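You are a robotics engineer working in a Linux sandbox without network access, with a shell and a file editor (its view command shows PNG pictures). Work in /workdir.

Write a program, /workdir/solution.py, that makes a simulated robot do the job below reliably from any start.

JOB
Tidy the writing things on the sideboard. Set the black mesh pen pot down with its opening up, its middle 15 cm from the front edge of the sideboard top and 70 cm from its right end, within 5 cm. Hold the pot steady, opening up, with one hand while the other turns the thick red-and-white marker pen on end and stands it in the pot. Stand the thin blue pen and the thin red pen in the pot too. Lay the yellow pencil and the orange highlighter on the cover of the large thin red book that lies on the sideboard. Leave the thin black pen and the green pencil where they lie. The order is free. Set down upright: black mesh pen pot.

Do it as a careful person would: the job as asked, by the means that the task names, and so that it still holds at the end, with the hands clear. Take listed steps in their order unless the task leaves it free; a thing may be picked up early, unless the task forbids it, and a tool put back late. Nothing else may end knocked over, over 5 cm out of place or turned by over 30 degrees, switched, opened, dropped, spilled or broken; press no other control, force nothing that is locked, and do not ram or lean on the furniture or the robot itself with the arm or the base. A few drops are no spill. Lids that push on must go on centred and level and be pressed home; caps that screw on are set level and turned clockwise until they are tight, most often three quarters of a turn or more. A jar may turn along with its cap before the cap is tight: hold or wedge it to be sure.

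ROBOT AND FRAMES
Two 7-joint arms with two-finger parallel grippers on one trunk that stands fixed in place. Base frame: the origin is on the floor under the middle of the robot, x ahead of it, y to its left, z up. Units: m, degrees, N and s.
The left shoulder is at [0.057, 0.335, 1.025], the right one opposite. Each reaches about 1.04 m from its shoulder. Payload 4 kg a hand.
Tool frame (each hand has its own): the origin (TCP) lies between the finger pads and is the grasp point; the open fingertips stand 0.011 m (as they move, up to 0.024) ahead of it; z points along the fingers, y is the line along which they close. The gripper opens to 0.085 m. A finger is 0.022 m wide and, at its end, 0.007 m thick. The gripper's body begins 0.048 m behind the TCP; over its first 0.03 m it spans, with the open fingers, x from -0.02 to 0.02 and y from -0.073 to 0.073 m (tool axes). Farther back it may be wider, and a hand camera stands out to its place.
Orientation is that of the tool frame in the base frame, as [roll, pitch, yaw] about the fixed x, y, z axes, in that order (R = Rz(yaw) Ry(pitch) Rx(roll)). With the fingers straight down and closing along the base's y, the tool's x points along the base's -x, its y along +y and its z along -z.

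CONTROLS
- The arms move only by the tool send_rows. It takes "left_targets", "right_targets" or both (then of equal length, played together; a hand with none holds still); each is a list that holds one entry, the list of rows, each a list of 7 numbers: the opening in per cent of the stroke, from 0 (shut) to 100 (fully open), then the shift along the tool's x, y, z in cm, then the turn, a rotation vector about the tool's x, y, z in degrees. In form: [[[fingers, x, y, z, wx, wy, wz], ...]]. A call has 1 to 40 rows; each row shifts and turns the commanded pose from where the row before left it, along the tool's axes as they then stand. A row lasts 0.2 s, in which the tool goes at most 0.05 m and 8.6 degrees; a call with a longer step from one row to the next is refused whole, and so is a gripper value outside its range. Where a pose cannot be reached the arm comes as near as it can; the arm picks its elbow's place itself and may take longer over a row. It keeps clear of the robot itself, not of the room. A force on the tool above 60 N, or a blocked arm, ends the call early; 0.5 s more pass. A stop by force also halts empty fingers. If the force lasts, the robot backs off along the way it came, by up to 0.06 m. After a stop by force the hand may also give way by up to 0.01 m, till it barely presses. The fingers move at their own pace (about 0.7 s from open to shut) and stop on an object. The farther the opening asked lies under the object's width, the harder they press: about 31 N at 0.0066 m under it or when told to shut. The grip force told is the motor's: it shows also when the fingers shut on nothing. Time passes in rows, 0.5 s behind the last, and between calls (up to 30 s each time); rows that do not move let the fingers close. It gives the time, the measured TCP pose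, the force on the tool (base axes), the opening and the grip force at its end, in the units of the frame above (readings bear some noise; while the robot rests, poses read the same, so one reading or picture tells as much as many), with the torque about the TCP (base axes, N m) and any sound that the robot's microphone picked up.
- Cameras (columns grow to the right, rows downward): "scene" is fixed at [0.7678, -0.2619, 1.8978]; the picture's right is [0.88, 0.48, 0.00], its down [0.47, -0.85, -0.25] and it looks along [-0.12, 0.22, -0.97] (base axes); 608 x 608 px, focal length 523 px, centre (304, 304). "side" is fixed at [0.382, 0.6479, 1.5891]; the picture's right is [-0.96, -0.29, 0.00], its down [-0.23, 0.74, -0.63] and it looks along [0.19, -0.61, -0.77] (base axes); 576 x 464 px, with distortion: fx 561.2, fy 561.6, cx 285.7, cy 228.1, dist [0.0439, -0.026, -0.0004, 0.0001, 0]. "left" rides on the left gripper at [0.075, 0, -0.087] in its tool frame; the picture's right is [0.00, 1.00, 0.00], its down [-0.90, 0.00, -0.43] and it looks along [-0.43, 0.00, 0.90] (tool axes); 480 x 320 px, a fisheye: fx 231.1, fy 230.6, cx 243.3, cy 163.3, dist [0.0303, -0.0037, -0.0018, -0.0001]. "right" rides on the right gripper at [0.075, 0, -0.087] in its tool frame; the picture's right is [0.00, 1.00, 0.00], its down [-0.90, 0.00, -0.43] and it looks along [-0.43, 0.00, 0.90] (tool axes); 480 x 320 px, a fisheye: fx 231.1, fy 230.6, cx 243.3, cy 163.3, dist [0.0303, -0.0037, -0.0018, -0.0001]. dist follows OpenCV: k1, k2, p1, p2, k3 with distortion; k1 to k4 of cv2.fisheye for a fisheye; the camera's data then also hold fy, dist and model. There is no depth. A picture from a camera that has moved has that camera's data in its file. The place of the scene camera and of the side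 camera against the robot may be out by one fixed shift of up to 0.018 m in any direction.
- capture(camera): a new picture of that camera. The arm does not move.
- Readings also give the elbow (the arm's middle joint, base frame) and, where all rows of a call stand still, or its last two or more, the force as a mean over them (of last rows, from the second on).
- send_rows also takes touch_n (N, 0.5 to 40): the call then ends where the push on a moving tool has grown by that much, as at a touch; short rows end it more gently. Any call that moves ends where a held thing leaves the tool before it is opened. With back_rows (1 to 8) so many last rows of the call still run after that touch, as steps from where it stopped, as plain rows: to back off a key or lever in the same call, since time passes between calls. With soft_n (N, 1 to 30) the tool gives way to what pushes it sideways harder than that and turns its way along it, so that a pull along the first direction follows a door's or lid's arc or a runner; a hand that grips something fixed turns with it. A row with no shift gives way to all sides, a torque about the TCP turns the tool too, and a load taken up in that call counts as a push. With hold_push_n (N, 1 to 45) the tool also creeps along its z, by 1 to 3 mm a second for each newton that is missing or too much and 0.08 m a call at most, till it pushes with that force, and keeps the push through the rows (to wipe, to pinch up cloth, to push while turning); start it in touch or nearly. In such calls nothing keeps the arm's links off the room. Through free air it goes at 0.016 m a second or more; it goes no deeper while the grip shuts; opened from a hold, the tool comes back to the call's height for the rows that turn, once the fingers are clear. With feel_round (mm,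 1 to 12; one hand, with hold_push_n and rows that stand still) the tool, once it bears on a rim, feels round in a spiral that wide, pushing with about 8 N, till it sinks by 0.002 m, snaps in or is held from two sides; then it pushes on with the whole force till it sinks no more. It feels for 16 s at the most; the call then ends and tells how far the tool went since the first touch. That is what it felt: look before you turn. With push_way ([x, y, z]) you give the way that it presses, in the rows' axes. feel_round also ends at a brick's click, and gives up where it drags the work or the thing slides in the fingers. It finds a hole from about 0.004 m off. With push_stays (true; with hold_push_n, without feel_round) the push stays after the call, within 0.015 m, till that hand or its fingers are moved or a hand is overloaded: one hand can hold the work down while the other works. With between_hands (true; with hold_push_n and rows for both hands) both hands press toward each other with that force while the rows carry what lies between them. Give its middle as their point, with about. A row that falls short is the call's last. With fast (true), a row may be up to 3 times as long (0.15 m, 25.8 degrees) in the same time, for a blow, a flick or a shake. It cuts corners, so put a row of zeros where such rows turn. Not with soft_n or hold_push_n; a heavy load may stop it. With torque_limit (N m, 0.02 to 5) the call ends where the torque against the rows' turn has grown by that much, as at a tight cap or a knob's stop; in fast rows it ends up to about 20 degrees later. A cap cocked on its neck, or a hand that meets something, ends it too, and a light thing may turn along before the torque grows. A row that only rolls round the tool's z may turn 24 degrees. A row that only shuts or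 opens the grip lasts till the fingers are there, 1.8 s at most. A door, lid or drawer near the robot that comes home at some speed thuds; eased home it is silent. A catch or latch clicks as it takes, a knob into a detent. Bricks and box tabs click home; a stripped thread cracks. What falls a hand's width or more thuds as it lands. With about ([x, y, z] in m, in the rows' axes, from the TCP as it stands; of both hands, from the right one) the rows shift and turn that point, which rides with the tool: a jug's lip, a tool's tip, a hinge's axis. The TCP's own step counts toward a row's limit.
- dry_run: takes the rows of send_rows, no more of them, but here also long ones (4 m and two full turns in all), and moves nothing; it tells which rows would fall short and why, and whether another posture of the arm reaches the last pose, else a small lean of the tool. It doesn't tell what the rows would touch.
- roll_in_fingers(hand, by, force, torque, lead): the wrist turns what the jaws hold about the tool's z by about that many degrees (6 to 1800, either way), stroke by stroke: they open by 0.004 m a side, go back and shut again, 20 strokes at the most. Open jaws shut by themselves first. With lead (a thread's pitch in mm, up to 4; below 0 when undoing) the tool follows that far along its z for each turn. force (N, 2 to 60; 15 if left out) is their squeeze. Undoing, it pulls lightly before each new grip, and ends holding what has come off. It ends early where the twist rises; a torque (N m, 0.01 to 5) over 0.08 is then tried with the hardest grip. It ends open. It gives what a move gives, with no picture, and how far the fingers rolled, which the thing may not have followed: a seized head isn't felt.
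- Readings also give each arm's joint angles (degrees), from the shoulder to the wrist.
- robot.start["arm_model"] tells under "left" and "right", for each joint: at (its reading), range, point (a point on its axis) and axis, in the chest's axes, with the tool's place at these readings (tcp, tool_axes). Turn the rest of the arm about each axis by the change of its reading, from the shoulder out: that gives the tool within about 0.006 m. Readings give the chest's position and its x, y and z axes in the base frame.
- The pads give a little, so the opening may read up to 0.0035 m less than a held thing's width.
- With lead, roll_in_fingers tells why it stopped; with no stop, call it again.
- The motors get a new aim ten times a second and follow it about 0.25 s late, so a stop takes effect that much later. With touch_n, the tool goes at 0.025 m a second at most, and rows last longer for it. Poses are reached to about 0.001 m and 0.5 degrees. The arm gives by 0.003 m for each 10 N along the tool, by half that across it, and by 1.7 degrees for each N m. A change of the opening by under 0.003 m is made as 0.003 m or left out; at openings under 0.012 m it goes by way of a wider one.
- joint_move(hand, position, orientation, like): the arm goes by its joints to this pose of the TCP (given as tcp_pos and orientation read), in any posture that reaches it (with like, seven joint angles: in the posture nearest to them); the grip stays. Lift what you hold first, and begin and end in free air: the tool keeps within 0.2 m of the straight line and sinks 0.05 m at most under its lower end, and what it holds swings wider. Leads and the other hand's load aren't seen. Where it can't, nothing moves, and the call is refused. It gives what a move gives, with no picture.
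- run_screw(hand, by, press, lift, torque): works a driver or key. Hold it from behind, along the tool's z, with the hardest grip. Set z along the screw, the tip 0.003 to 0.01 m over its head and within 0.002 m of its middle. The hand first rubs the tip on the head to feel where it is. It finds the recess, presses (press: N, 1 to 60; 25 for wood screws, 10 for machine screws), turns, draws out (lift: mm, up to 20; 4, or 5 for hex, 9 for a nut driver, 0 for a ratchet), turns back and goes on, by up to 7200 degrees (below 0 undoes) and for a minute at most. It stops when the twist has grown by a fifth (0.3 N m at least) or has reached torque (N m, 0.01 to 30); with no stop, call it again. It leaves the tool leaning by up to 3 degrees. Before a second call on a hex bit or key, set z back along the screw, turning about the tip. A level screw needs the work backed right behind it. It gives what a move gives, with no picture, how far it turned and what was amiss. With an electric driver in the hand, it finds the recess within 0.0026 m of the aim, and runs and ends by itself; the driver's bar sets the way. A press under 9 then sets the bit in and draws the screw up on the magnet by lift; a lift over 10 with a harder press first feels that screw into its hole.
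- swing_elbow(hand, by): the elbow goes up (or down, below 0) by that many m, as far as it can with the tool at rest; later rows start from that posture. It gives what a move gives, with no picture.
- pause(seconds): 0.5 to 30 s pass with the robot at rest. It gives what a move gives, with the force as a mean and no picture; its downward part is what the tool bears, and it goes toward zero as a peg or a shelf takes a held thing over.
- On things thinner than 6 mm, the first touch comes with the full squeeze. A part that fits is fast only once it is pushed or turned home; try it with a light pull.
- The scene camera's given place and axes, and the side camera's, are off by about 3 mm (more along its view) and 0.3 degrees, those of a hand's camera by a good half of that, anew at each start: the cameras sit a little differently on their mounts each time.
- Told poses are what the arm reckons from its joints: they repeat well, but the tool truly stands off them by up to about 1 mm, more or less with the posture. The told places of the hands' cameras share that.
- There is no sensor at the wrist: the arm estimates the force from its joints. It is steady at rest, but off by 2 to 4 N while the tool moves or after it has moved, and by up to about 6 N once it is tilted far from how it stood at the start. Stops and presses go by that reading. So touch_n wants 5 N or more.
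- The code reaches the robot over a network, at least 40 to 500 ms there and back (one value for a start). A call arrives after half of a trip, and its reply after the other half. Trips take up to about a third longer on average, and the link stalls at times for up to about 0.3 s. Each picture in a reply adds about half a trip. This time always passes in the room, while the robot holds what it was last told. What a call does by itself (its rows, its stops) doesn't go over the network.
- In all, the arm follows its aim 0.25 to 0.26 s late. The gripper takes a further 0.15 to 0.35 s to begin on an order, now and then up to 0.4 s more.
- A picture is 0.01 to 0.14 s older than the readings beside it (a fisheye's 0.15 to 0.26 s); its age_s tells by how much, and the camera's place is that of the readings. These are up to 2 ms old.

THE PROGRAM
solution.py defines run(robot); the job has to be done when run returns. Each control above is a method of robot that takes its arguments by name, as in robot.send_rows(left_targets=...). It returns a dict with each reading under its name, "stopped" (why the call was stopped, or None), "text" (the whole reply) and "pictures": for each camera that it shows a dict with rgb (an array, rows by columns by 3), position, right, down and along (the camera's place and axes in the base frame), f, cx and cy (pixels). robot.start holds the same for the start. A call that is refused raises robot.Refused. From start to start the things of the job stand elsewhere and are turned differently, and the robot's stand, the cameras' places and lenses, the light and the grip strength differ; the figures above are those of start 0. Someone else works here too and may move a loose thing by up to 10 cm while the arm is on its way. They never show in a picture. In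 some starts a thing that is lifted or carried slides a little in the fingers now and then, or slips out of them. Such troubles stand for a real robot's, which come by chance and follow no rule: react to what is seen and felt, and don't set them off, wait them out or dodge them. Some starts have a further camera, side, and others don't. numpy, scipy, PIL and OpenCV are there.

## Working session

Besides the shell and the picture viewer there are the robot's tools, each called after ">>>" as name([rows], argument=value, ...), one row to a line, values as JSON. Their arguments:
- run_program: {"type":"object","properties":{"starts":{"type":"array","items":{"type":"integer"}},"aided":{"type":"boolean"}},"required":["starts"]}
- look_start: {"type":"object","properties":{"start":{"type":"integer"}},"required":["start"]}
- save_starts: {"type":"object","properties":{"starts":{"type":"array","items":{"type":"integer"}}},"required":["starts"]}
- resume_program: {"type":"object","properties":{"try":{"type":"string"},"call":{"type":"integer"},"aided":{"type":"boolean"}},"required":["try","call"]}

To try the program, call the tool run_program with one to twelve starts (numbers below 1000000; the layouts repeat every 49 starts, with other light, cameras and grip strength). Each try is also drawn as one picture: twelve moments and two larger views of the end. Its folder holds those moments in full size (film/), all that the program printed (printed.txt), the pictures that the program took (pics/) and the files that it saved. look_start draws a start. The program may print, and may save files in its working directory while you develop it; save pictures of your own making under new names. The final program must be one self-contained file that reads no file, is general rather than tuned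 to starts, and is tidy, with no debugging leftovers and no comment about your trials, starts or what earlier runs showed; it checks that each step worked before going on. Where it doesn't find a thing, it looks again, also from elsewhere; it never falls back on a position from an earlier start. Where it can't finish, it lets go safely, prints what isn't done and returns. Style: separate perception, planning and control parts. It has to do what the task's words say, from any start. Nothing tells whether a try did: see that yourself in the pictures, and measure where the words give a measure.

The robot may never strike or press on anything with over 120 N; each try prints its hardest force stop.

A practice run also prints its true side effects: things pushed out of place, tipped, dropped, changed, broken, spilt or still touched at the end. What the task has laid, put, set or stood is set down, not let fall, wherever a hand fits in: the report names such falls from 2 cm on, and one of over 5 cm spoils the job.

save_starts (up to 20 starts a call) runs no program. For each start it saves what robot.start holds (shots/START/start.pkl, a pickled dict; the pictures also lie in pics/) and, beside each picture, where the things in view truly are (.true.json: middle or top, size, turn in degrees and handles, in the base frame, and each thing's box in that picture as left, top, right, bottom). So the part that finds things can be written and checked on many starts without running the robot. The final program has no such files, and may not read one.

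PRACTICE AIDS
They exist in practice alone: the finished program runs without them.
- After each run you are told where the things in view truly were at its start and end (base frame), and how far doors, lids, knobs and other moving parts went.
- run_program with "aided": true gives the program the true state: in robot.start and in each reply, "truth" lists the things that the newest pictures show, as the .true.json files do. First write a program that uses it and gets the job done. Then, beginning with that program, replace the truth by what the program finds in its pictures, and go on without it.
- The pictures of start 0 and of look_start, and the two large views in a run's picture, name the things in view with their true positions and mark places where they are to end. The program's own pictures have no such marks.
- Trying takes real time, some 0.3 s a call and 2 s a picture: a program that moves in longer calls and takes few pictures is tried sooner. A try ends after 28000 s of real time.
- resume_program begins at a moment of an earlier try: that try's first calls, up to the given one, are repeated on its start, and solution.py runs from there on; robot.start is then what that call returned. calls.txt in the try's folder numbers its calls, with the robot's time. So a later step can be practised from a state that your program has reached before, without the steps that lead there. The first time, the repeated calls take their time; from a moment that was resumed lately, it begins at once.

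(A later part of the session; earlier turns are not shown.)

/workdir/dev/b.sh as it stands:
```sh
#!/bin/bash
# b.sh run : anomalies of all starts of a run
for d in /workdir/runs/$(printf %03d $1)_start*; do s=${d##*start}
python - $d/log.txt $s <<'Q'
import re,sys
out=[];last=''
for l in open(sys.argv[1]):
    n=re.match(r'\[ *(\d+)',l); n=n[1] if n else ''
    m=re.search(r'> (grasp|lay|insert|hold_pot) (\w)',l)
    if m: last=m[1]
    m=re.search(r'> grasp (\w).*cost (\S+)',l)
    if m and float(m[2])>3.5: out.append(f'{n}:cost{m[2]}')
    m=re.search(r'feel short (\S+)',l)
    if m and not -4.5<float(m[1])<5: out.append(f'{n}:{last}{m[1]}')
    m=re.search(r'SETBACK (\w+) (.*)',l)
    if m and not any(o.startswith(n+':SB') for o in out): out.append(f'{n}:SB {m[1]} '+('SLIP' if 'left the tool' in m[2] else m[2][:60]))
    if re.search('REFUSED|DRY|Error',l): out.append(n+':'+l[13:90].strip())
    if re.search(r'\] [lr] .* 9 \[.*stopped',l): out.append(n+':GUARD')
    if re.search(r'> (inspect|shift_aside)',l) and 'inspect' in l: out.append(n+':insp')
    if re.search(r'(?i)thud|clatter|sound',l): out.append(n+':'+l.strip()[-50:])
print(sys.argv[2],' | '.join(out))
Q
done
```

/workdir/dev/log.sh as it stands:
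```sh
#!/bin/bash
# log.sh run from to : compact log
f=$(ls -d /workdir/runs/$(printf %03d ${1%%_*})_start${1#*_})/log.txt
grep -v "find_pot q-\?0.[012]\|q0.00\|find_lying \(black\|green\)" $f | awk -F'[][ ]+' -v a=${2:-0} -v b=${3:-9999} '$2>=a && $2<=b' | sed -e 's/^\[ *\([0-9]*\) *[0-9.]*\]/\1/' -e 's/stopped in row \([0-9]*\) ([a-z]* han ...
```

>>> run_program(starts=[181,182,184,185,186,187,188,190,191,192,193,194], aided=true)

```text
start 181: the program ran to its end; ended at 353 s after 181 calls; force stops 0; side effects: none; picture: runs/014_start181/film.png
truly, at the start (base frame, m): pen pot middle [0.658, 0.18, 0.849], turned -90.0 degrees; sideboard top top [0.638, 0.07, 0.8], turned -90.0 degrees; marker pen middle [0.518, -0.04, 0.809], turned 0.0 degrees; pen middle [0.508, 0.35, 0.805], turned 0.0 degrees; pen middle [0.534, 0.297, 0.805], turned -7.0 degrees; pencil middle [0.517, -0.128, 0.804], turned -179.0 degrees; paperback middle [0.63, -0.35, 0.817], turned -63.0 degrees; highlighter middle [0.651, 0.002, 0.808], turned -177.0 degrees
truly, at the end (base frame, m): pen pot middle [0.577, 0.074, 0.849], turned -115.0 degrees; sideboard top top [0.638, 0.07, 0.8], turned -90.0 degrees; marker pen middle [0.592, 0.083, 0.87], turned 55.0 degrees; pen middle [0.579, 0.068, 0.863], turned -36.0 degrees; pen middle [0.581, 0.053, 0.87], turned -29.0 degrees; pencil middle [0.632, -0.333, 0.826], turned 136.0 degrees; paperback middle [0.63, -0.35, 0.817], turned -62.0 degrees; highlighter middle [0.632, -0.41, 0.83], turned 168.0 degrees; paperback middle [0.63, -0.35, 0.806], turned 86.0 degrees
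truly, parts that move: top sideboard drawer slides from 0 (shut) to 308 (open) mm: 0 at the start, 0 to 0 on the way, 0 at the end
The writing things are tidied.
cpu 46 calls 181 goal [0.58  0.065] depth 0.420 len 1.400

start 182: the program ran to its end; ended at 323 s after 173 calls; force stops 0; side effects: none; picture: runs/014_start182/film.png
truly, at the start (base frame, m): pen pot middle [0.739, 0.18, 0.849], turned -90.0 degrees; sideboard top top [0.688, 0.07, 0.8], turned -90.0 degrees; marker pen middle [0.599, -0.04, 0.809], turned 0.0 degrees; pen middle [0.589, 0.35, 0.805], turned 0.0 degrees; pen middle [0.607, 0.249, 0.805], turned 92.0 degrees; pencil middle [0.668, -0.155, 0.804], turned -5.0 degrees; paperback middle [0.68, -0.35, 0.817], turned -63.0 degrees; highlighter middle [0.758, 0.003, 0.808], turned -133.0 degrees
truly, at the end (base frame, m): pen pot middle [0.632, 0.065, 0.849], turned -121.0 degrees; sideboard top top [0.688, 0.07, 0.8], turned -90.0 degrees; marker pen middle [0.647, 0.073, 0.87], turned -136.0 degrees; pen middle [0.635, 0.055, 0.864], turned -14.0 degrees; pen middle [0.632, 0.064, 0.866], turned -49.0 degrees; pencil middle [0.674, -0.306, 0.826], turned -36.0 degrees; paperback middle [0.68, -0.35, 0.817], turned -62.0 degrees; highlighter middle [0.685, -0.411, 0.83], turned -164.0 degrees
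truly, parts that move: top sideboard drawer slides from 0 (shut) to 308 (open) mm: 0 at the start, 0 to 0 on the way, 0 at the end
The writing things are tidied.
cpu 44 calls 173 goal [0.63  0.068] depth 0.418 len 1.396

start 184: the program ran to its end; ended at 361 s after 202 calls; force stops 0; side effects: none; picture: runs/014_start184/film.png
truly, at the start (base frame, m): pen pot middle [0.712, 0.115, 0.849], turned 124.0 degrees; sideboard top top [0.688, 0.02, 0.8], turned -90.0 degrees; marker pen middle [0.58, -0.102, 0.809], turned 0.0 degrees; pen middle [0.57, 0.288, 0.805], turned 0.0 degrees; pen middle [0.6, 0.218, 0.805], turned 0.0 degrees; pencil middle [0.622, -0.154, 0.804], turned -8.0 degrees; paperback middle [0.68, -0.4, 0.817], turned -63.0 degrees; highlighter middle [0.726, -0.022, 0.808], turned -93.0 degrees
truly, at the end (base frame, m): pen pot middle [0.628, 0.02, 0.849], turned 107.0 degrees; sideboard top top [0.688, 0.02, 0.8], turned -90.0 degrees; marker pen middle [0.63, 0.025, 0.865], turned 49.0 degrees; pen middle [0.603, 0.035, 0.875], turned 161.0 degrees; pen middle [0.652, 0.022, 0.871], turned 60.0 degrees; pencil middle [0.672, -0.376, 0.826], turned -38.0 degrees; paperback middle [0.68, -0.4, 0.817], turned -59.0 degrees; highlighter middle [0.651, -0.445, 0.83], turned -77.0 degrees
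truly, parts that move: top sideboard drawer slides from 0 (shut) to 308 (open) mm: 0 at the start, 0 to 0 on the way, 0 at the end; middle sideboard drawer slides from 0 (shut) to 308 (open) mm: 0 at the start, 0 to 0 on the way, 0 at the end
Setback: the right hand has no way to go on
The writing things are tidied.
cpu 51 calls 202 goal [0.628 0.02 ] depth 0.421 len 1.398

start 185: the program ran to its end; ended at 363 s after 175 calls; force stops 0; side effects: none; picture: runs/014_start185/film.png
truly, at the start (base frame, m): pen pot middle [0.72, 0.23, 0.849], turned -90.0 degrees; sideboard top top [0.688, 0.12, 0.8], turned -90.0 degrees; marker pen middle [0.58, 0.01, 0.809], turned 0.0 degrees; pen middle [0.57, 0.4, 0.805], turned 0.0 degrees; pen middle [0.599, 0.296, 0.805], turned 42.0 degrees; pencil middle [0.488, 0.033, 0.804], turned -85.0 degrees; paperback middle [0.68, -0.3, 0.817], turned -63.0 degrees; highlighter middle [0.538, -0.088, 0.808], turned 2.0 degrees; paperback middle [0.68, -0.3, 0.806], turned 76.0 degrees
truly, at the end (base frame, m): pen pot middle [0.629, 0.119, 0.849], turned -90.0 degrees; sideboard top top [0.688, 0.12, 0.8], turned -90.0 degrees; marker pen middle [0.636, 0.133, 0.869], turned -118.0 degrees; pen middle [0.627, 0.106, 0.864], turned -40.0 degrees; pen middle [0.612, 0.112, 0.865], turned -90.0 degrees; pencil middle [0.651, -0.296, 0.826], turned -84.0 degrees; paperback middle [0.68, -0.3, 0.817], turned -64.0 degrees; highlighter middle [0.693, -0.257, 0.83], turned -58.0 degrees
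truly, parts that move: top sideboard drawer slides from 0 (shut) to 308 (open) mm: 0 at the start, 0 to 0 on the way, 0 at the end
The writing things are tidied.
cpu 45 calls 175 goal [0.628 0.118] depth 0.419 len 1.396

start 186: the program ran to its end; ended at 305 s after 178 calls; force stops 0; side effects: none; picture: runs/014_start186/film.png
truly, at the start (base frame, m): pen pot middle [0.705, 0.13, 0.849], turned -90.0 degrees; sideboard top top [0.688, 0.02, 0.8], turned -90.0 degrees; marker pen middle [0.6, -0.088, 0.809], turned 170.0 degrees; pen middle [0.555, 0.3, 0.805], turned 0.0 degrees; pen middle [0.585, 0.23, 0.805], turned 0.0 degrees; pencil middle [0.499, -0.095, 0.804], turned 83.0 degrees; paperback middle [0.68, -0.4, 0.817], turned -63.0 degrees; highlighter middle [0.751, -0.003, 0.808], turned 42.0 degrees
truly, at the end (base frame, m): pen pot middle [0.628, 0.019, 0.849], turned -121.0 degrees; sideboard top top [0.688, 0.02, 0.8], turned -90.0 degrees; marker pen middle [0.639, 0.025, 0.868], turned -147.0 degrees; pen middle [0.634, 0.042, 0.871], turned 15.0 degrees; pen middle [0.627, 0.007, 0.864], turned -32.0 degrees; pencil middle [0.65, -0.412, 0.826], turned 83.0 degrees; paperback middle [0.68, -0.4, 0.817], turned -66.0 degrees; highlighter middle [0.706, -0.361, 0.83], turned 57.0 degrees
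truly, parts that move: top sideboard drawer slides from 0 (shut) to 308 (open) mm: 0 at the start, 0 to 0 on the way, 0 at the end; right sideboard door turns from 0 (shut) to 108 (open) degrees: 0 at the start, 0 to 0 on the way, 0 at the end; middle sideboard drawer slides from 0 (shut) to 308 (open) mm: 0 at the start, 0 to 0 on the way, 0 at the end
The writing things are tidied.
cpu 42 calls 178 goal [0.627 0.02 ] depth 0.423 len 1.398

start 187: the program ran to its end; ended at 334 s after 192 calls; force stops 0; side effects: none; picture: runs/014_start187/film.png
truly, at the start (base frame, m): pen pot middle [0.682, 0.212, 0.849], turned -1.0 degrees; sideboard top top [0.638, 0.07, 0.8], turned -90.0 degrees; marker pen middle [0.53, -0.04, 0.809], turned 0.0 degrees; pen middle [0.53, 0.414, 0.805], turned 56.0 degrees; pen middle [0.55, 0.28, 0.805], turned 0.0 degrees; pencil middle [0.523, -0.104, 0.804], turned -155.0 degrees; paperback middle [0.63, -0.35, 0.817], turned -63.0 degrees; highlighter middle [0.666, -0.063, 0.808], turned 97.0 degrees
truly, at the end (base frame, m): pen pot middle [0.583, 0.068, 0.849], turned -24.0 degrees; sideboard top top [0.638, 0.07, 0.8], turned -90.0 degrees; marker pen middle [0.595, 0.081, 0.87], turned -116.0 degrees; pen middle [0.588, 0.067, 0.862], turned 174.0 degrees; pen middle [0.596, 0.053, 0.869], turned -1.0 degrees; pencil middle [0.633, -0.329, 0.826], turned -125.0 degrees; paperback middle [0.63, -0.35, 0.817], turned -61.0 degrees; highlighter middle [0.601, -0.301, 0.83], turned 67.0 degrees; paperback middle [0.63, -0.35, 0.806], turned -56.0 degrees
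truly, parts that move: top sideboard drawer slides from 0 (shut) to 308 (open) mm: 0 at the start, 0 to 0 on the way, 0 at the end; left sideboard door turns from 0 (shut) to 108 (open) degrees: 0 at the start, 0 to 0 on the way, 0 at the end
Setback: stopped in row 5 (left hand): the held thing left the tool; the commanded pose is now the measured one
The writing things are tidied.
cpu 49 calls 192 goal [0.581 0.068] depth 0.420 len 1.405

start 188: the program ran to its end; ended at 332 s after 181 calls; force stops 0; side effects: none; picture: runs/014_start188/film.png
truly, at the start (base frame, m): pen pot middle [0.701, 0.272, 0.849], turned 10.0 degrees; sideboard top top [0.688, 0.12, 0.8], turned -90.0 degrees; marker pen middle [0.58, 0.022, 0.809], turned 0.0 degrees; pen middle [0.571, 0.491, 0.805], turned -171.0 degrees; pen middle [0.613, 0.311, 0.805], turned 104.0 degrees; pencil middle [0.548, -0.074, 0.804], turned 171.0 degrees; paperback middle [0.68, -0.3, 0.817], turned -63.0 degrees; highlighter middle [0.768, 0.079, 0.808], turned 151.0 degrees; paperback middle [0.68, -0.3, 0.806], turned 76.0 degrees
truly, at the end (base frame, m): pen pot middle [0.629, 0.108, 0.849], turned 12.0 degrees; sideboard top top [0.688, 0.12, 0.8], turned -90.0 degrees; marker pen middle [0.639, 0.122, 0.87], turned -119.0 degrees; pen middle [0.624, 0.11, 0.862], turned -47.0 degrees; pen middle [0.633, 0.092, 0.866], turned -8.0 degrees; pencil middle [0.681, -0.285, 0.826], turned 141.0 degrees; paperback middle [0.68, -0.3, 0.817], turned -65.0 degrees; highlighter middle [0.691, -0.243, 0.83], turned 151.0 degrees
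truly, parts that move: top sideboard drawer slides from 0 (shut) to 308 (open) mm: 0 at the start, 0 to 0 on the way, 0 at the end
The writing things are tidied.
cpu 43 calls 180 goal [0.628 0.112] depth 0.421 len 1.408

start 190: the program ran to its end; ended at 352 s after 174 calls; force stops 0; side effects: none; picture: runs/014_start190/film.png
truly, at the start (base frame, m): pen pot middle [0.653, 0.18, 0.849], turned -90.0 degrees; sideboard top top [0.638, 0.07, 0.8], turned -90.0 degrees; marker pen middle [0.533, -0.048, 0.809], turned -151.0 degrees; pen middle [0.503, 0.35, 0.805], turned 0.0 degrees; pen middle [0.533, 0.28, 0.805], turned 0.0 degrees; pencil middle [0.565, -0.139, 0.804], turned -175.0 degrees; paperback middle [0.63, -0.35, 0.817], turned -63.0 degrees; highlighter middle [0.726, -0.132, 0.808], turned 178.0 degrees; paperback middle [0.63, -0.35, 0.806], turned 76.0 degrees
truly, at the end (base frame, m): pen pot middle [0.579, 0.068, 0.849], turned -105.0 degrees; sideboard top top [0.638, 0.07, 0.8], turned -90.0 degrees; marker pen middle [0.589, 0.077, 0.869], turned 67.0 degrees; pen middle [0.58, 0.057, 0.863], turned -28.0 degrees; pen middle [0.565, 0.063, 0.864], turned -95.0 degrees; pencil middle [0.634, -0.332, 0.826], turned 140.0 degrees; paperback middle [0.63, -0.35, 0.817], turned -63.0 degrees; highlighter middle [0.633, -0.409, 0.83], turned 178.0 degrees; paperback middle [0.63, -0.35, 0.806], turned 88.0 degrees
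truly, parts that move: top sideboard drawer slides from 0 (shut) to 308 (open) mm: 0 at the start, 0 to 0 on the way, 0 at the end
The writing things are tidied.
cpu 46 calls 174 goal [0.578 0.071] depth 0.419 len 1.399

start 191: the program ran to its end; ended at 350 s after 197 calls; force stops 0; side effects: none; picture: runs/014_start191/film.png
truly, at the start (base frame, m): pen pot middle [0.67, 0.196, 0.849], turned -90.0 degrees; sideboard top top [0.638, 0.07, 0.8], turned -90.0 degrees; marker pen middle [0.53, -0.024, 0.809], turned 0.0 degrees; pen middle [0.52, 0.366, 0.805], turned 0.0 degrees; pen middle [0.55, 0.296, 0.805], turned 0.0 degrees; pencil middle [0.733, -0.084, 0.804], turned -80.0 degrees; paperback middle [0.63, -0.35, 0.817], turned -63.0 degrees; highlighter middle [0.61, -0.093, 0.808], turned -146.0 degrees; paperback middle [0.63, -0.35, 0.806], turned 76.0 degrees
truly, at the end (base frame, m): pen pot middle [0.579, 0.065, 0.849], turned -104.0 degrees; sideboard top top [0.638, 0.07, 0.8], turned -90.0 degrees; marker pen middle [0.59, 0.078, 0.87], turned -120.0 degrees; pen middle [0.588, 0.05, 0.868], turned -19.0 degrees; pen middle [0.575, 0.053, 0.864], turned -51.0 degrees; pencil middle [0.66, -0.341, 0.826], turned -79.0 degrees; paperback middle [0.63, -0.35, 0.817], turned -60.0 degrees; highlighter middle [0.601, -0.377, 0.83], turned -120.0 degrees; paperback middle [0.63, -0.35, 0.806], turned 34.0 degrees
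truly, parts that move: top sideboard drawer slides from 0 (shut) to 308 (open) mm: 0 at the start, 0 to 0 on the way, 0 at the end; right sideboard door turns from 0 (shut) to 108 (open) degrees: 0 at the start, 0 to 0 on the way, 0 at the end; left sideboard door turns from 0 (shut) to 108 (open) degrees: 0 at the start, 0 to 0 on the way, 0 at the end
Setback: the right hand has no way to go on
The writing things are tidied.
cpu 51 calls 197 goal [0.578 0.067] depth 0.422 len 1.401

start 192: the program ran to its end; ended at 308 s after 173 calls; force stops 0; side effects: none; picture: runs/014_start192/film.png
truly, at the start (base frame, m): pen pot middle [0.703, 0.18, 0.849], turned -90.0 degrees; sideboard top top [0.688, 0.07, 0.8], turned -90.0 degrees; marker pen middle [0.563, -0.04, 0.809], turned 0.0 degrees; pen middle [0.553, 0.35, 0.805], turned 0.0 degrees; pen middle [0.591, 0.258, 0.805], turned -106.0 degrees; pencil middle [0.503, -0.151, 0.804], turned -94.0 degrees; paperback middle [0.68, -0.35, 0.817], turned -63.0 degrees; highlighter middle [0.734, -0.093, 0.808], turned 127.0 degrees
truly, at the end (base frame, m): pen pot middle [0.631, 0.068, 0.849], turned -106.0 degrees; sideboard top top [0.688, 0.07, 0.8], turned -90.0 degrees; marker pen middle [0.638, 0.075, 0.867], turned -133.0 degrees; pen middle [0.619, 0.054, 0.865], turned -63.0 degrees; pen middle [0.645, 0.062, 0.864], turned -131.0 degrees; pencil middle [0.653, -0.352, 0.826], turned -94.0 degrees; paperback middle [0.68, -0.35, 0.817], turned -66.0 degrees; highlighter middle [0.71, -0.325, 0.83], turned 113.0 degrees; paperback middle [0.68, -0.35, 0.806], turned -144.0 degrees
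truly, parts that move: top sideboard drawer slides from 0 (shut) to 308 (open) mm: 0 at the start, 0 to 0 on the way, 0 at the end
The writing things are tidied.
cpu 43 calls 173 goal [0.629 0.07 ] depth 0.419 len 1.398

start 193: the program ran to its end; ended at 323 s after 182 calls; force stops 0; side effects: none; picture: runs/014_start193/film.png
truly, at the start (base frame, m): pen pot middle [0.7, 0.23, 0.849], turned -90.0 degrees; sideboard top top [0.688, 0.12, 0.8], turned -90.0 degrees; marker pen middle [0.573, 0.022, 0.809], turned 6.0 degrees; pen middle [0.55, 0.4, 0.805], turned 0.0 degrees; pen middle [0.584, 0.303, 0.805], turned -8.0 degrees; pencil middle [0.587, -0.093, 0.804], turned 20.0 degrees; paperback middle [0.68, -0.3, 0.817], turned -63.0 degrees; highlighter middle [0.814, 0.18, 0.808], turned 56.0 degrees
truly, at the end (base frame, m): pen pot middle [0.629, 0.116, 0.849], turned -91.0 degrees; sideboard top top [0.688, 0.12, 0.8], turned -90.0 degrees; marker pen middle [0.637, 0.13, 0.87], turned -118.0 degrees; pen middle [0.632, 0.108, 0.863], turned -32.0 degrees; pen middle [0.633, 0.093, 0.87], turned -23.0 degrees; pencil middle [0.673, -0.286, 0.826], turned 50.0 degrees; paperback middle [0.68, -0.3, 0.817], turned -65.0 degrees; highlighter middle [0.697, -0.32, 0.83], turned 56.0 degrees
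truly, parts that move: top sideboard drawer slides from 0 (shut) to 308 (open) mm: 0 at the start, 0 to 0 on the way, 0 at the end
The writing things are tidied.
cpu 45 calls 182 goal [0.627 0.119] depth 0.417 len 1.397

start 194: the program ran to its end; ended at 349 s after 188 calls; force stops 0; side effects: none; picture: runs/014_start194/film.png
truly, at the start (base frame, m): pen pot middle [0.757, 0.139, 0.849], turned -137.0 degrees; sideboard top top [0.738, 0.02, 0.8], turned -90.0 degrees; marker pen middle [0.63, -0.074, 0.809], turned 0.0 degrees; pen middle [0.62, 0.316, 0.805], turned 0.0 degrees; pen middle [0.637, 0.221, 0.805], turned 121.0 degrees; pencil middle [0.538, -0.058, 0.804], turned 87.0 degrees; paperback middle [0.73, -0.4, 0.817], turned -63.0 degrees; highlighter middle [0.67, -0.159, 0.808], turned 169.0 degrees
truly, at the end (base frame, m): pen pot middle [0.68, 0.02, 0.849], turned -136.0 degrees; sideboard top top [0.738, 0.02, 0.8], turned -90.0 degrees; marker pen middle [0.692, 0.031, 0.869], turned -125.0 degrees; pen middle [0.678, 0.004, 0.867], turned -50.0 degrees; pen middle [0.672, 0.045, 0.875], turned 111.0 degrees; pencil middle [0.694, -0.407, 0.826], turned 87.0 degrees; paperback middle [0.73, -0.4, 0.817], turned -65.0 degrees; highlighter middle [0.759, -0.395, 0.83], turned 129.0 degrees
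truly, parts that move: top sideboard drawer slides from 0 (shut) to 308 (open) mm: 0 at the start, 0 to 0 on the way, 0 at the end; right sideboard door turns from 0 (shut) to 108 (open) degrees: 0 at the start, 0 to 0 on the way, 0 at the end; left sideboard door turns from 0 (shut) to 108 (open) degrees: 0 at the start, 0 to 0 on the way, 0 at the end
The writing things are tidied.
cpu 47 calls 188 goal [0.678 0.02 ] depth 0.418 len 1.395
```

```bash
cd /workdir && dev/b.sh 14; dev/log.sh 13_179 66 84 | grep -v "L blue\|L red"; echo; for s in 184 191; do n=$(grep -m1 SETBACK runs/014_start$s/log.txt | sed 's/^\[ *\([0-9]*\).*/\1/'); dev/log.sh 14_$s $((n-9)) $((n+5)) | grep -v "L blue\|L red"; echo; done
```

```text
181 74:hold_pot13.7 | 175:insp
182 167:insp
184 80:SB pick the right hand has no way to go on | 196:insp
185 169:insp
186 172:insp
187 151:SB grasp SLIP | 186:insp
188 161:insert-4.9 | 166:REFUSED joint_move it found no way there; nothing moved | 174:insp
190 129:insert-5.0 | 168:insp
191 46:SB lay the right hand has no way to go on | 191:insp
192 167:insp
193 176:insp
194 182:insp
66 l 14 [0.576 0.024 0.885] w 0.0784 F [0.9, 2.9, -1.0] q [ -6 53 -14 107 -96 55 160] 
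67 l 9 5 [0.576 0.025 0.872] w 0.0784 F [0.8, 1.6, 1.1] q [ -6 55 -13 107 -96 55 162] TOUCH8
67 feel short 0.9
68 capture left
68 find_pot q0.71 [0.577 0.02 0.8 ] err[-3 3 0] Tyaw-4 Ttilt0
68 L marker q0.39 seen0.4 [ 0.529 -0.092 0.808] b-0 d0 err[-1 -2 -1] Tyaw0 Ttilt0
69 > pick right marker 
70 r 17 [ 0.61 -0.088 0.906] w 0.0324 F [-1.6, 0.2, -0.1] q [ 18 64 -10 29 2 104 -24] 
71 capture right
71 find_pot q0.54 [0.579 0.019 0.8 ] err[-1 2 0] Tyaw-4 Ttilt0
71 L marker q0.89 seen1.0 [ 0.528 -0.088 0.808] b-1 d0 err[-2 2 -1] Tyaw0 Ttilt0
71 L yellow pencil q0.32 seen0.4 [ 0.626 -0.364 0.826] b143 d0 err[ 3 -8 0] Tyaw-35 Ttilt0
73 r 3 [ 0.609 -0.089 0.906] w 0.0328 F [-0.7, 1.2, 1.8] q [ 18 63 -10 31 2 103 -24] 
74 r 3 9 [ 0.593 -0.089 0.858] w 0.0324 F [-1.8, 0.0, 1.1] q [ 18 62 -10 43 2 93 -25] 
75 capture right
75 find_pot q0.37 [0.579 0.02 0.8 ] err[-1 3 0] Tyaw-4 Ttilt0
75 L marker q0.47 seen0.6 [ 0.533 -0.13 0.808] b-14 d0 err[-4 -7 0] Tyaw-13 Ttilt145
76 r 3 [ 0.61 -0.088 0.906] w 0.0328 F [-1.7, 1.0, 0.0] q [ 18 64 -10 29 2 104 -24] 
76 < SETBACK pick the right hand has no way to go on
76 < SETBACK stand_marker the right hand has no way to go on
77 r 17 [ 0.34 -0.349 1.102] w 0.0328 F [0.7, 0.0, -0.7] q [ -8 -4 -4 100 0 84 4] 
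78 r 1 [ 0.34 -0.349 1.101] w 0.0404 F [0.2, 0.6, -1.2] q [ -8 -4 -4 100 0 84 4] 
78 > release_pot 
79 l 1 [0.576 0.025 0.872] w 0.0852 F [1.1, -1.0, -0.8] q [ -6 55 -13 107 -96 55 162] 
80 l 11 [0.553 0.11 0.919] w 0.0852 F [1.3, 0.1, -2.5] q [-15 47 -10 111 -85 62 156] 
81 capture left
81 find_pot q0.90 [0.576 0.02 0.8 ] err[-4 3 0] Tyaw-4 Ttilt0
82 l 23 [0.339 0.351 1.101] w 0.0852 F [0.2, -0.1, -0.9] q [-24 -4 -17 100 -1 84 6] 
83 l joint_move [0.34 0.35 1.1 ] w 0.0852 F [0.4, 0.8, -0.3] q [-13 -4 -8 100 -1 84 5] 
84 l 1 [0.341 0.35 1.1 ] w 0.0396 F [0.3, 0.9, -0.4] q [-14 -4 -8 100 -1 84 5] 

71 l 9 5 [0.626 0.024 0.871] w 0.0781 F [-2.4, 2.6, 3.2] q [ 13 53 8 111 -122 66 162] TOUCH8
71 feel short -0.3
72 capture left
72 find_pot q0.72 [0.627 0.02 0.8 ] err[-2 1 0] Tyaw107 Ttilt0
72 L marker q0.48 seen0.7 [ 0.578 -0.107 0.808] b-1 d0 err[-2 -5 -1] Tyaw0 Ttilt0
73 > pick right marker 
74 r 17 [ 0.647 -0.101 0.908] w 0.0337 F [-1.0, -0.6, -1.2] q [ 17 62 -11 32 6 97 -21] 
75 capture right
75 find_pot q0.52 [0.63 0.028 0.8 ] err[2 8 0] Tyaw107 Ttilt0
75 L marker q0.84 seen1.0 [ 0.579 -0.097 0.808] b-0 d0 err[-1 5 -1] Tyaw0 Ttilt0
75 L yellow pencil q0.24 seen0.3 [ 0.687 -0.398 0.826] b132 d0 err[ 15 -22 0] Tyaw-38 Ttilt0
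77 r 3 [ 0.646 -0.098 0.909] w 0.0337 F [-1.5, -0.7, -0.5] q [ 17 61 -11 32 6 96 -23] 
78 r 3 9 [ 0.638 -0.098 0.859] w 0.0337 F [-1.1, -1.7, -0.7] q [ 16 61 -11 43 6 86 -24] 
79 capture right
79 find_pot q0.37 [0.626 0.026 0.8 ] err[-2 6 0] Tyaw107 Ttilt0
79 L marker q0.32 seen0.5 [ 0.675 -0.273 0.831] b13 d0 err[128 -72 21] Tyaw-26 Ttilt162
80 r 3 [ 0.646 -0.098 0.908] w 0.0337 F [-0.8, -0.4, -1.3] q [ 17 61 -11 32 5 96 -23] 
80 < SETBACK pick the right hand has no way to go on
80 < SETBACK stand_marker the right hand has no way to go on
81 r 17 [ 0.341 -0.35 1.101] w 0.0337 F [-0.5, -1.5, -2.7] q [-12 -4 -7 100 -1 84 6] 
82 r 1 [ 0.341 -0.35 1.101] w 0.0405 F [-0.5, -1.5, -2.6] q [-12 -4 -7 100 -1 84 5] 
82 > release_pot 
83 l 1 [0.625 0.024 0.871] w 0.0851 F [-1.7, 3.0, 1.1] q [ 13 53 8 111 -122 66 162] 
84 l 11 [0.581 0.102 0.919] w 0.0851 F [0.1, -0.2, -0.9] q [ 5 44 12 121 -111 72 161] 
85 capture left
85 find_pot q0.98 [0.628 0.02 0.8 ] err[0 0 0] Tyaw107 Ttilt0

37 capture right
37 L marker q0.87 seen1.0 [ 0.528 -0.022 0.808] b0 d0 err[-2 2 -1] Tyaw0 Ttilt0
37 L highlighter q0.95 seen1.0 [ 0.614 -0.093 0.808] b-148 d0 err[4 0 0] Tyaw-146 Ttilt0
39 r 3 [ 0.614 -0.092 0.908] w 0.0331 F [-0.4, -0.2, -0.2] q [ 14 48 -20 61 16 73 0] 
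40 r 3 9 [ 0.613 -0.092 0.858] w 0.0331 F [1.3, 0.9, 0.9] q [ 14 51 -19 65 16 66 -2] 
41 capture right
41 L marker q0.83 seen1.0 [ 0.528 -0.023 0.808] b-3 d0 err[-2 1 -1] Tyaw0 Ttilt0
41 L highlighter q0.92 seen1.0 [ 0.613 -0.092 0.808] b-149 d0 err[3 1 0] Tyaw-146 Ttilt0
41 L yellow pencil q0.37 seen0.6 [ 0.671 -0.403 0.826] b100 d0 err[ 11 -62 0] Tyaw-79 Ttilt0
41 > grasp right cost 0.0 open 0.033 held [0. 0. 0.014] [-1. -0. 0.] roll 0
42 r 2 9 [ 0.613 -0.092 0.835] w 0.0331 F [0.5, -0.3, 0.9] q [ 14 52 -19 67 16 64 -2] 
43 r 7 5 [ 0.613 -0.093 0.824] w 0.0331 F [-0.9, -0.6, 0.9] q [ 14 53 -19 68 17 62 -2] TOUCH7
43 feel short 1.3
44 r 1 [ 0.614 -0.093 0.824] w 0.0331 F [-0.7, -0.4, 0.4] q [ 14 53 -19 68 17 62 -2] 
45 r 1 [ 0.614 -0.092 0.825] w 0.0155 F [0.0, 0.3, 2.3] q [ 14 53 -19 68 17 62 -2] 
46 r 4 [ 0.613 -0.093 0.862] w 0.0155 F [-0.4, 0.0, -1.5] q [ 14 50 -19 65 16 67 -1] 
46 > lay right 
46 < SETBACK lay the right hand has no way to go on
46 < SETBACK lay_on_book the right hand has no way to go on
46 > put_down right 
46 > lay right 
48 r 5 [ 0.569 -0.114 0.842] w 0.0155 F [1.3, 1.1, -0.4] q [ 13 46 -19 80 16 57 -3] 
49 capture right
49 L marker q0.90 seen1.0 [ 0.529 -0.023 0.808] b-1 d0 err[-1 1 -1] Tyaw0 Ttilt0
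49 L yellow pencil q0.31 seen0.3 [ 0.66 -0.354 0.826] b-85 d0 err[ 0 -13 0] Tyaw-79 Ttilt0
49 find_held q0.74 moved 0 highlighter [ 0.569 -0.114 0.828] b-148 d-0 err[3 1 3] Tyaw-148 Ttilt2 prior err[3 2 3] Tyaw-148 Ttilt2
51 r 3 [ 0.567 -0.113 0.842] w 0.0155 F [0.8, 1.0, -0.7] q [ 13 46 -19 80 16 57 -3] 
```

```bash
cd /workdir && cat dev/lib.py; cat dev/recorder.py; dev/log.sh 14_191 50 75 | grep -v "L blue\|L red"
```

```text
import sys,pickle,glob,os,time; sys.path.insert(0,'/workdir/dev')
from common import load
for _f in sorted(glob.glob('/workdir/src/[0-9]*.py')): exec(compile(open(_f).read(),_f,'exec'))
np.set_printoptions(precision=3,suppress=True,linewidth=200)
_st,_=load(0)
ARMS={h:Arm(_st['arm_model'][h],_st['chest position'],_st['chest axes']) for h in HANDS}
class Cap:
    def __init__(s,f):
        s.f=f; c=s.c=pickle.load(open(f,'rb')); s.cam=c['cam']; s.truth=c['truth']; s.stack=c['stack']; w=c['world']
        s.world=World(w['front'],w['back'],w['right'],w['left'],w['pot'],w['book'] and Book(*w['book']),{n:Rod(n,*r) for n,r in w['lying'].items()},{n:Rod(n,*r) for n,r in w['standing'].items()},w['plant'])
        s.held={h:Rod(*r) for h,r in c['held'].items()}
        class R: 
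            start=dict(c['state'],arm_model=_st['arm_model']); Refused=Exception
            def capture(self,camera): return {'pictures':{camera:c['pic']}}
        s.body=Body(R()); s.eyes=Eyes(R(),s.body); s.eyes.world=s.world; s.eyes.scene_shift=c['shift']
    def view(s): return s.eyes.view(s.cam,s.held.get(s.cam))
    def true(s,name,near):
        n={'marker':'marker pen','pot':'pen pot','book':'paperback'}.get(name,name.split()[-1])
        ts=[x for x in s.truth or [] if x['name']==n and 'centre' in x]
        return min(ts,key=lambda x:np.linalg.norm(np.array(x['centre'])-near)) if ts else None
def rdir(run):
    a=str(run).split('_'); return glob.glob(f'/workdir/runs/{int(a[0]):03d}_start'+(a[1] if len(a)>1 else '*'))[0]
def cap(run,n): return Cap(glob.glob(f'{rdir(run)}/cap_{n:03d}_*.pkl')[0])
def caps(run): return [Cap(f) for f in sorted(glob.glob(f'{rdir(run)}/cap_*.pkl'),key=lambda f:int(f.split('cap_')[1].split('_')[0]))]
def draw(im,v,pts,col=(0,255,0),k=1):
    for p in v.project(pts): cv2.circle(im,(int((p[0]+.5)*k),int((p[1]+.5)*k)),1,col,-1)
def montage(ims,cols,out='/workdir/dev/m0.png'):
    ims=list(ims); w=max(i.shape[1] for i in ims); h=max(i.shape[0] for i in ims)
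    ims=[np.pad(i,((0,h-i.shape[0]),(0,w-i.shape[1]),(0,0))) for i in ims]
    while len(ims)%cols: ims.append(ims[0]*0)
    cv2.imwrite(out,np.vstack([np.hstack(ims[i:i+cols]) for i in range(0,len(ims),cols)]))


# ---------------------------------------------------------------- dev only
import pickle as _pk, time as _tm, traceback as _tb
np.set_printoptions(precision=3, suppress=True, linewidth=200)
_LOG = open('log.txt', 'w')
_S = {'n': 0, 'truth': None, 'job': None, 'calls': 0}
def _log(*a):
    j = _S['job']
    print(f"[{_S['calls']:3d} {j.skills.body.readings['time'] if j else 0:6.1f}]", *a, file=_LOG, flush=True)
def _true(name):
    t = _S['truth'] or []
    n = {'marker': 'marker pen', 'pot': 'pen pot', 'book': 'paperback'}.get(name, name.split()[-1])
    return [x for x in t if x['name'] == n and 'centre' in x]
def _err(name, c):
    ts = _true(name)
    if not ts: return ''
    t = min(ts, key=lambda x: np.linalg.norm(np.array(x['centre']) - c))
    return f"err{np.round(1000 * (c - t['centre'])).astype(int)} Tyaw{t['yaw']:.0f} Ttilt{t['tilt']}"
class _Rec:
    def __init__(s, r): s.r = r; s.start = r.start; s.Refused = r.Refused
    def __getattr__(s, k):
        f = getattr(s.r, k)
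        def g(**kw):
            try: out = f(**kw)
            except s.Refused as e:
                _log('REFUSED', k, e); raise
            _S['calls'] += 1
            j = _S['job']
            if k == 'capture':
                c = kw['camera']; _S['truth'] = out.get('truth')
                st = {a: b for a, b in j.skills.body.readings.items() if a not in ('pictures', 'arm_model')}
                w = j.world; rod = lambda r: (r.centre, r.axis)
                wd = dict(front=w.front, back=w.back, right=w.right, left=w.left, pot=w.pot, plant=w.plant,
                          book=w.book and rod(w.book), lying={n: rod(r) for n, r in w.lying.items()},
                          standing={n: rod(r) for n, r in w.standing.items()})
                _pk.dump(dict(pic=out['pictures'][c], cam=c, state=st, truth=out.get('truth'), world=wd, shift=j.skills.eyes.scene_shift,
                              held={h: (r.name, *rod(r)) for h, r in j.skills.held.items()}, stack=[x.name for x in _tb.extract_stack()]),
                         open(f"cap_{_S['calls']:03d}_{c}.pkl", 'wb'))
                _log('capture', c)
            elif k == 'dry_run':
                if 'fall short' in out['text']: _log('DRY', out['text'][:200])
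            else:
                h = kw.get('hand') or ('left' if 'left_targets' in kw else 'right')
                n = len(kw[h + '_targets'][0]) if k == 'send_rows' else k
                _log(h[0], n, kw.get('touch_n', ''), np.array(out[h + '_tcp_pos']), 'w', out[h + '_width'], 'F', out[h + '_wrist_force'],
                     'q', np.round(out[h + '_joint angles']).astype(int), (out['stopped'] or '')[:110], *[l for l in out['text'].split('\n') if 'sound' in l.lower() or 'hear' in l.lower()])
            return out
        return g
def _wrap(cls, name, show=None):
    f = getattr(cls, name)
    def g(self, *a, **k):
        _log('>', name, *[x for x in a if isinstance(x, (str, float))], show(*a) if show else '')
        t = _tm.process_time()
        try: return f(self, *a, **k)
        except Setback as e:
            _log('< SETBACK', name, e); raise
    setattr(cls, name, g)
for _n in ('survey', 'inspect', 'pick', 'lay', 'stand', 'hold_pot', 'release_pot', 'put_down', 'insert'): _wrap(Skills, _n)
_wrap(Skills, 'grasp', lambda h, g: f"cost {g.cost:.1f} open {g.opening:.3f} held {g.held.centre} {g.held.axis} roll {np.degrees(np.arcsin(g.pose.axes[2,1])):.0f}")
for _n in ('lay_on_book', 'shift_aside', 'stand_pen', 'stand_marker', 'place_pot'): _wrap(Job, _n)
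def _wrapf(name, show):
    f = globals()[name]
    def g(*a, **k):
        out = f(*a, **k); s = show(out, *a)
        if s: _log('   ', name, s)
        return out
    globals()[name] = g
def _rod(r): return 'none' if r is None else f"{r.name} {r.centre} b{bearing(r.axis):.0f} d{np.degrees(np.arcsin(r.axis[2])):.0f} {_err(r.name, r.centre)}"
_wrapf('find_lying', lambda o, v, w, n, *a: f"{n} q{o[1]:.2f} " + (f"seen{v.share_seen(o[0].points(15)):.1f} " + _rod(o[0]) if o[1] > 0.2 else ''))
_wrapf('find_standing', lambda o, *a: f"q{o[1]:.2f} " + _rod(o[0]))
_wrapf('find_held', lambda o, v, t, h: f"q{o[1]:.2f} moved {1000 * o[0].offset_from(h):.0f} " + _rod(o[0].to_base(t)) + ' prior ' + _err(h.name, h.to_base(t).centre))
_wrapf('find_pot', lambda o, *a: f"q{o[1]:.2f} {o[0]} " + ('' if o[0] is None else _err('pot', o[0] + 0.049 * UP)))
_wrapf('find_book', lambda o, v, w: None if o is w.book else f"{o.centre} b{bearing(o.axis):.0f} {_err('book', o.centre)}")
_wrapf('find_edge', lambda o, *a: f"{a[2]} {o}")
_wrapf('camera_shift', lambda o, *a: f"{o}")
_wrap_feel = Body.feel
def _feel(self, *a):
    out = _wrap_feel(self, *a); _log(f'    feel short {1000 * out:.1f}'); return out
Body.feel = _feel
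_J = Job.__init__
def _init(self, robot): _J(self, robot); _S['job'] = self
Job.__init__ = _init
_run = run
MOST_STEPS = 18
def run(robot):
    t = _tm.process_time()
    try: _run(_Rec(robot))
    except Exception:
        _log(_tb.format_exc()); print(_tb.format_exc()[-900:])
    w = _S['job'].world
    print(f"cpu {_tm.process_time() - t:.0f} calls {_S['calls']} goal {w.pot_goal[:2]} depth {w.back - w.front:.3f} len {w.left - w.right:.3f}")
51 r 3 [ 0.567 -0.113 0.842] w 0.0155 F [0.8, 1.0, -0.7] q [ 13 46 -19 80 16 57 -3] 
52 r 11 5 [ 0.567 -0.113 0.825] w 0.0155 F [-0.5, -0.4, 1.9] q [ 13 47 -18 81 16 55 -3] TOUCH8
52 feel short 2.4
53 r 1 [ 0.567 -0.113 0.825] w 0.0317 F [-0.6, -0.7, 1.4] q [ 13 47 -18 81 16 55 -3] 
54 r 8 [ 0.568 -0.113 0.911] w 0.0317 F [0.8, -1.0, -1.6] q [ 12 41 -20 75 14 66 -1] 
55 capture right
55 L marker q0.91 seen1.0 [ 0.529 -0.024 0.808] b-1 d0 err[-1 0 -1] Tyaw0 Ttilt0
55 L yellow pencil q0.74 seen1.0 [ 0.662 -0.344 0.826] b-80 d0 err[ 2 -3 0] Tyaw-79 Ttilt0
55 L highlighter q0.93 seen1.0 [ 0.568 -0.114 0.808] b-150 d0 err[ 4 1 -1] Tyaw-148 Ttilt0
56 r 15 [ 0.34 -0.349 1.101] w 0.0317 F [0.6, 0.2, 0.6] q [-13 -4 -8 100 0 84 5] 
57 r 1 [ 0.341 -0.348 1.101] w 0.0403 F [0.5, -0.9, -0.2] q [-13 -4 -8 100 0 84 5] 
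58 capture scene
58 find_pot q0.75 [0.67 0.198 0.8 ] err[0 2 0] Tyaw-90 Ttilt0
58 L marker q0.91 seen1.0 [ 0.529 -0.023 0.808] b-1 d0 err[-1 1 -1] Tyaw0 Ttilt0
58 L yellow pencil q0.95 seen1.0 [ 0.664 -0.347 0.826] b101 d0 err[ 4 -6 0] Tyaw-79 Ttilt0
58 L highlighter q0.91 seen1.0 [ 0.566 -0.115 0.808] b-148 d0 err[ 2 0 -1] Tyaw-148 Ttilt0
58 > lay_on_book highlighter 4.2 
59 > pick right highlighter 
60 r 16 [ 0.569 -0.115 0.907] w 0.0335 F [0.0, -0.5, 0.5] q [ 12 41 -20 75 14 66 -3] 
61 capture right
61 L marker q0.91 seen1.0 [ 0.529 -0.024 0.808] b-1 d0 err[-1 0 -1] Tyaw0 Ttilt0
61 L yellow pencil q0.69 seen1.0 [ 0.662 -0.345 0.826] b101 d0 err[ 2 -4 0] Tyaw-79 Ttilt0
61 L highlighter q0.94 seen1.0 [ 0.568 -0.114 0.808] b-150 d0 err[ 4 1 -1] Tyaw-148 Ttilt0
63 r 3 [ 0.568 -0.115 0.908] w 0.0335 F [0.4, -0.5, 0.7] q [ 12 41 -20 75 14 66 -3] 
64 r 3 9 [ 0.567 -0.114 0.858] w 0.0335 F [1.4, -0.3, 1.2] q [ 13 44 -18 79 15 59 -4] 
65 capture right
65 L marker q0.92 seen1.0 [ 0.528 -0.023 0.808] b-2 d0 err[-2 1 -1] Tyaw0 Ttilt0
65 L yellow pencil q0.36 seen0.5 [ 0.662 -0.34 0.826] b-79 d0 err[2 1 0] Tyaw-79 Ttilt0
65 L highlighter q0.89 seen1.0 [ 0.567 -0.113 0.808] b-149 d0 err[ 3 2 -1] Tyaw-148 Ttilt0
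65 > grasp right cost 0.0 open 0.033 held [0. 0. 0.014] [-1. -0. 0.] roll 0
66 r 2 9 [ 0.568 -0.115 0.835] w 0.0335 F [0.0, -0.7, 1.9] q [ 13 46 -18 80 15 56 -4] 
67 r 7 5 [ 0.569 -0.115 0.824] w 0.0335 F [0.5, 0.6, 0.9] q [ 13 47 -18 80 16 55 -5] TOUCH7
67 feel short 1.3
68 r 1 [ 0.569 -0.115 0.824] w 0.0335 F [0.5, 0.7, 0.7] q [ 13 47 -18 80 16 55 -5] 
69 r 1 [ 0.569 -0.115 0.825] w 0.0155 F [1.7, -0.2, 1.9] q [ 13 47 -18 80 16 55 -5] 
70 r 4 [ 0.567 -0.115 0.863] w 0.0155 F [0.4, -0.1, -1.1] q [ 13 44 -18 79 14 60 -4] 
70 > lay right 
72 r 18 [ 0.605 -0.373 0.863] w 0.0155 F [-0.2, 0.3, -0.9] q [-18 44 -25 80 20 60 50] 
73 capture right
73 L yellow pencil q0.98 seen0.9 [ 0.664 -0.346 0.826] b-79 d0 err[ 4 -5 0] Tyaw-79 Ttilt0
73 find_held q0.65 moved 0 highlighter [ 0.605 -0.373 0.849] b-120 d-1 err[3 3 2] Tyaw-120 Ttilt4 prior err[3 3 2] Tyaw-120 Ttilt4
75 r 3 [ 0.603 -0.373 0.865] w 0.0155 F [0.8, -0.1, -1.4] q [-18 44 -25 80 20 60 49] 
```

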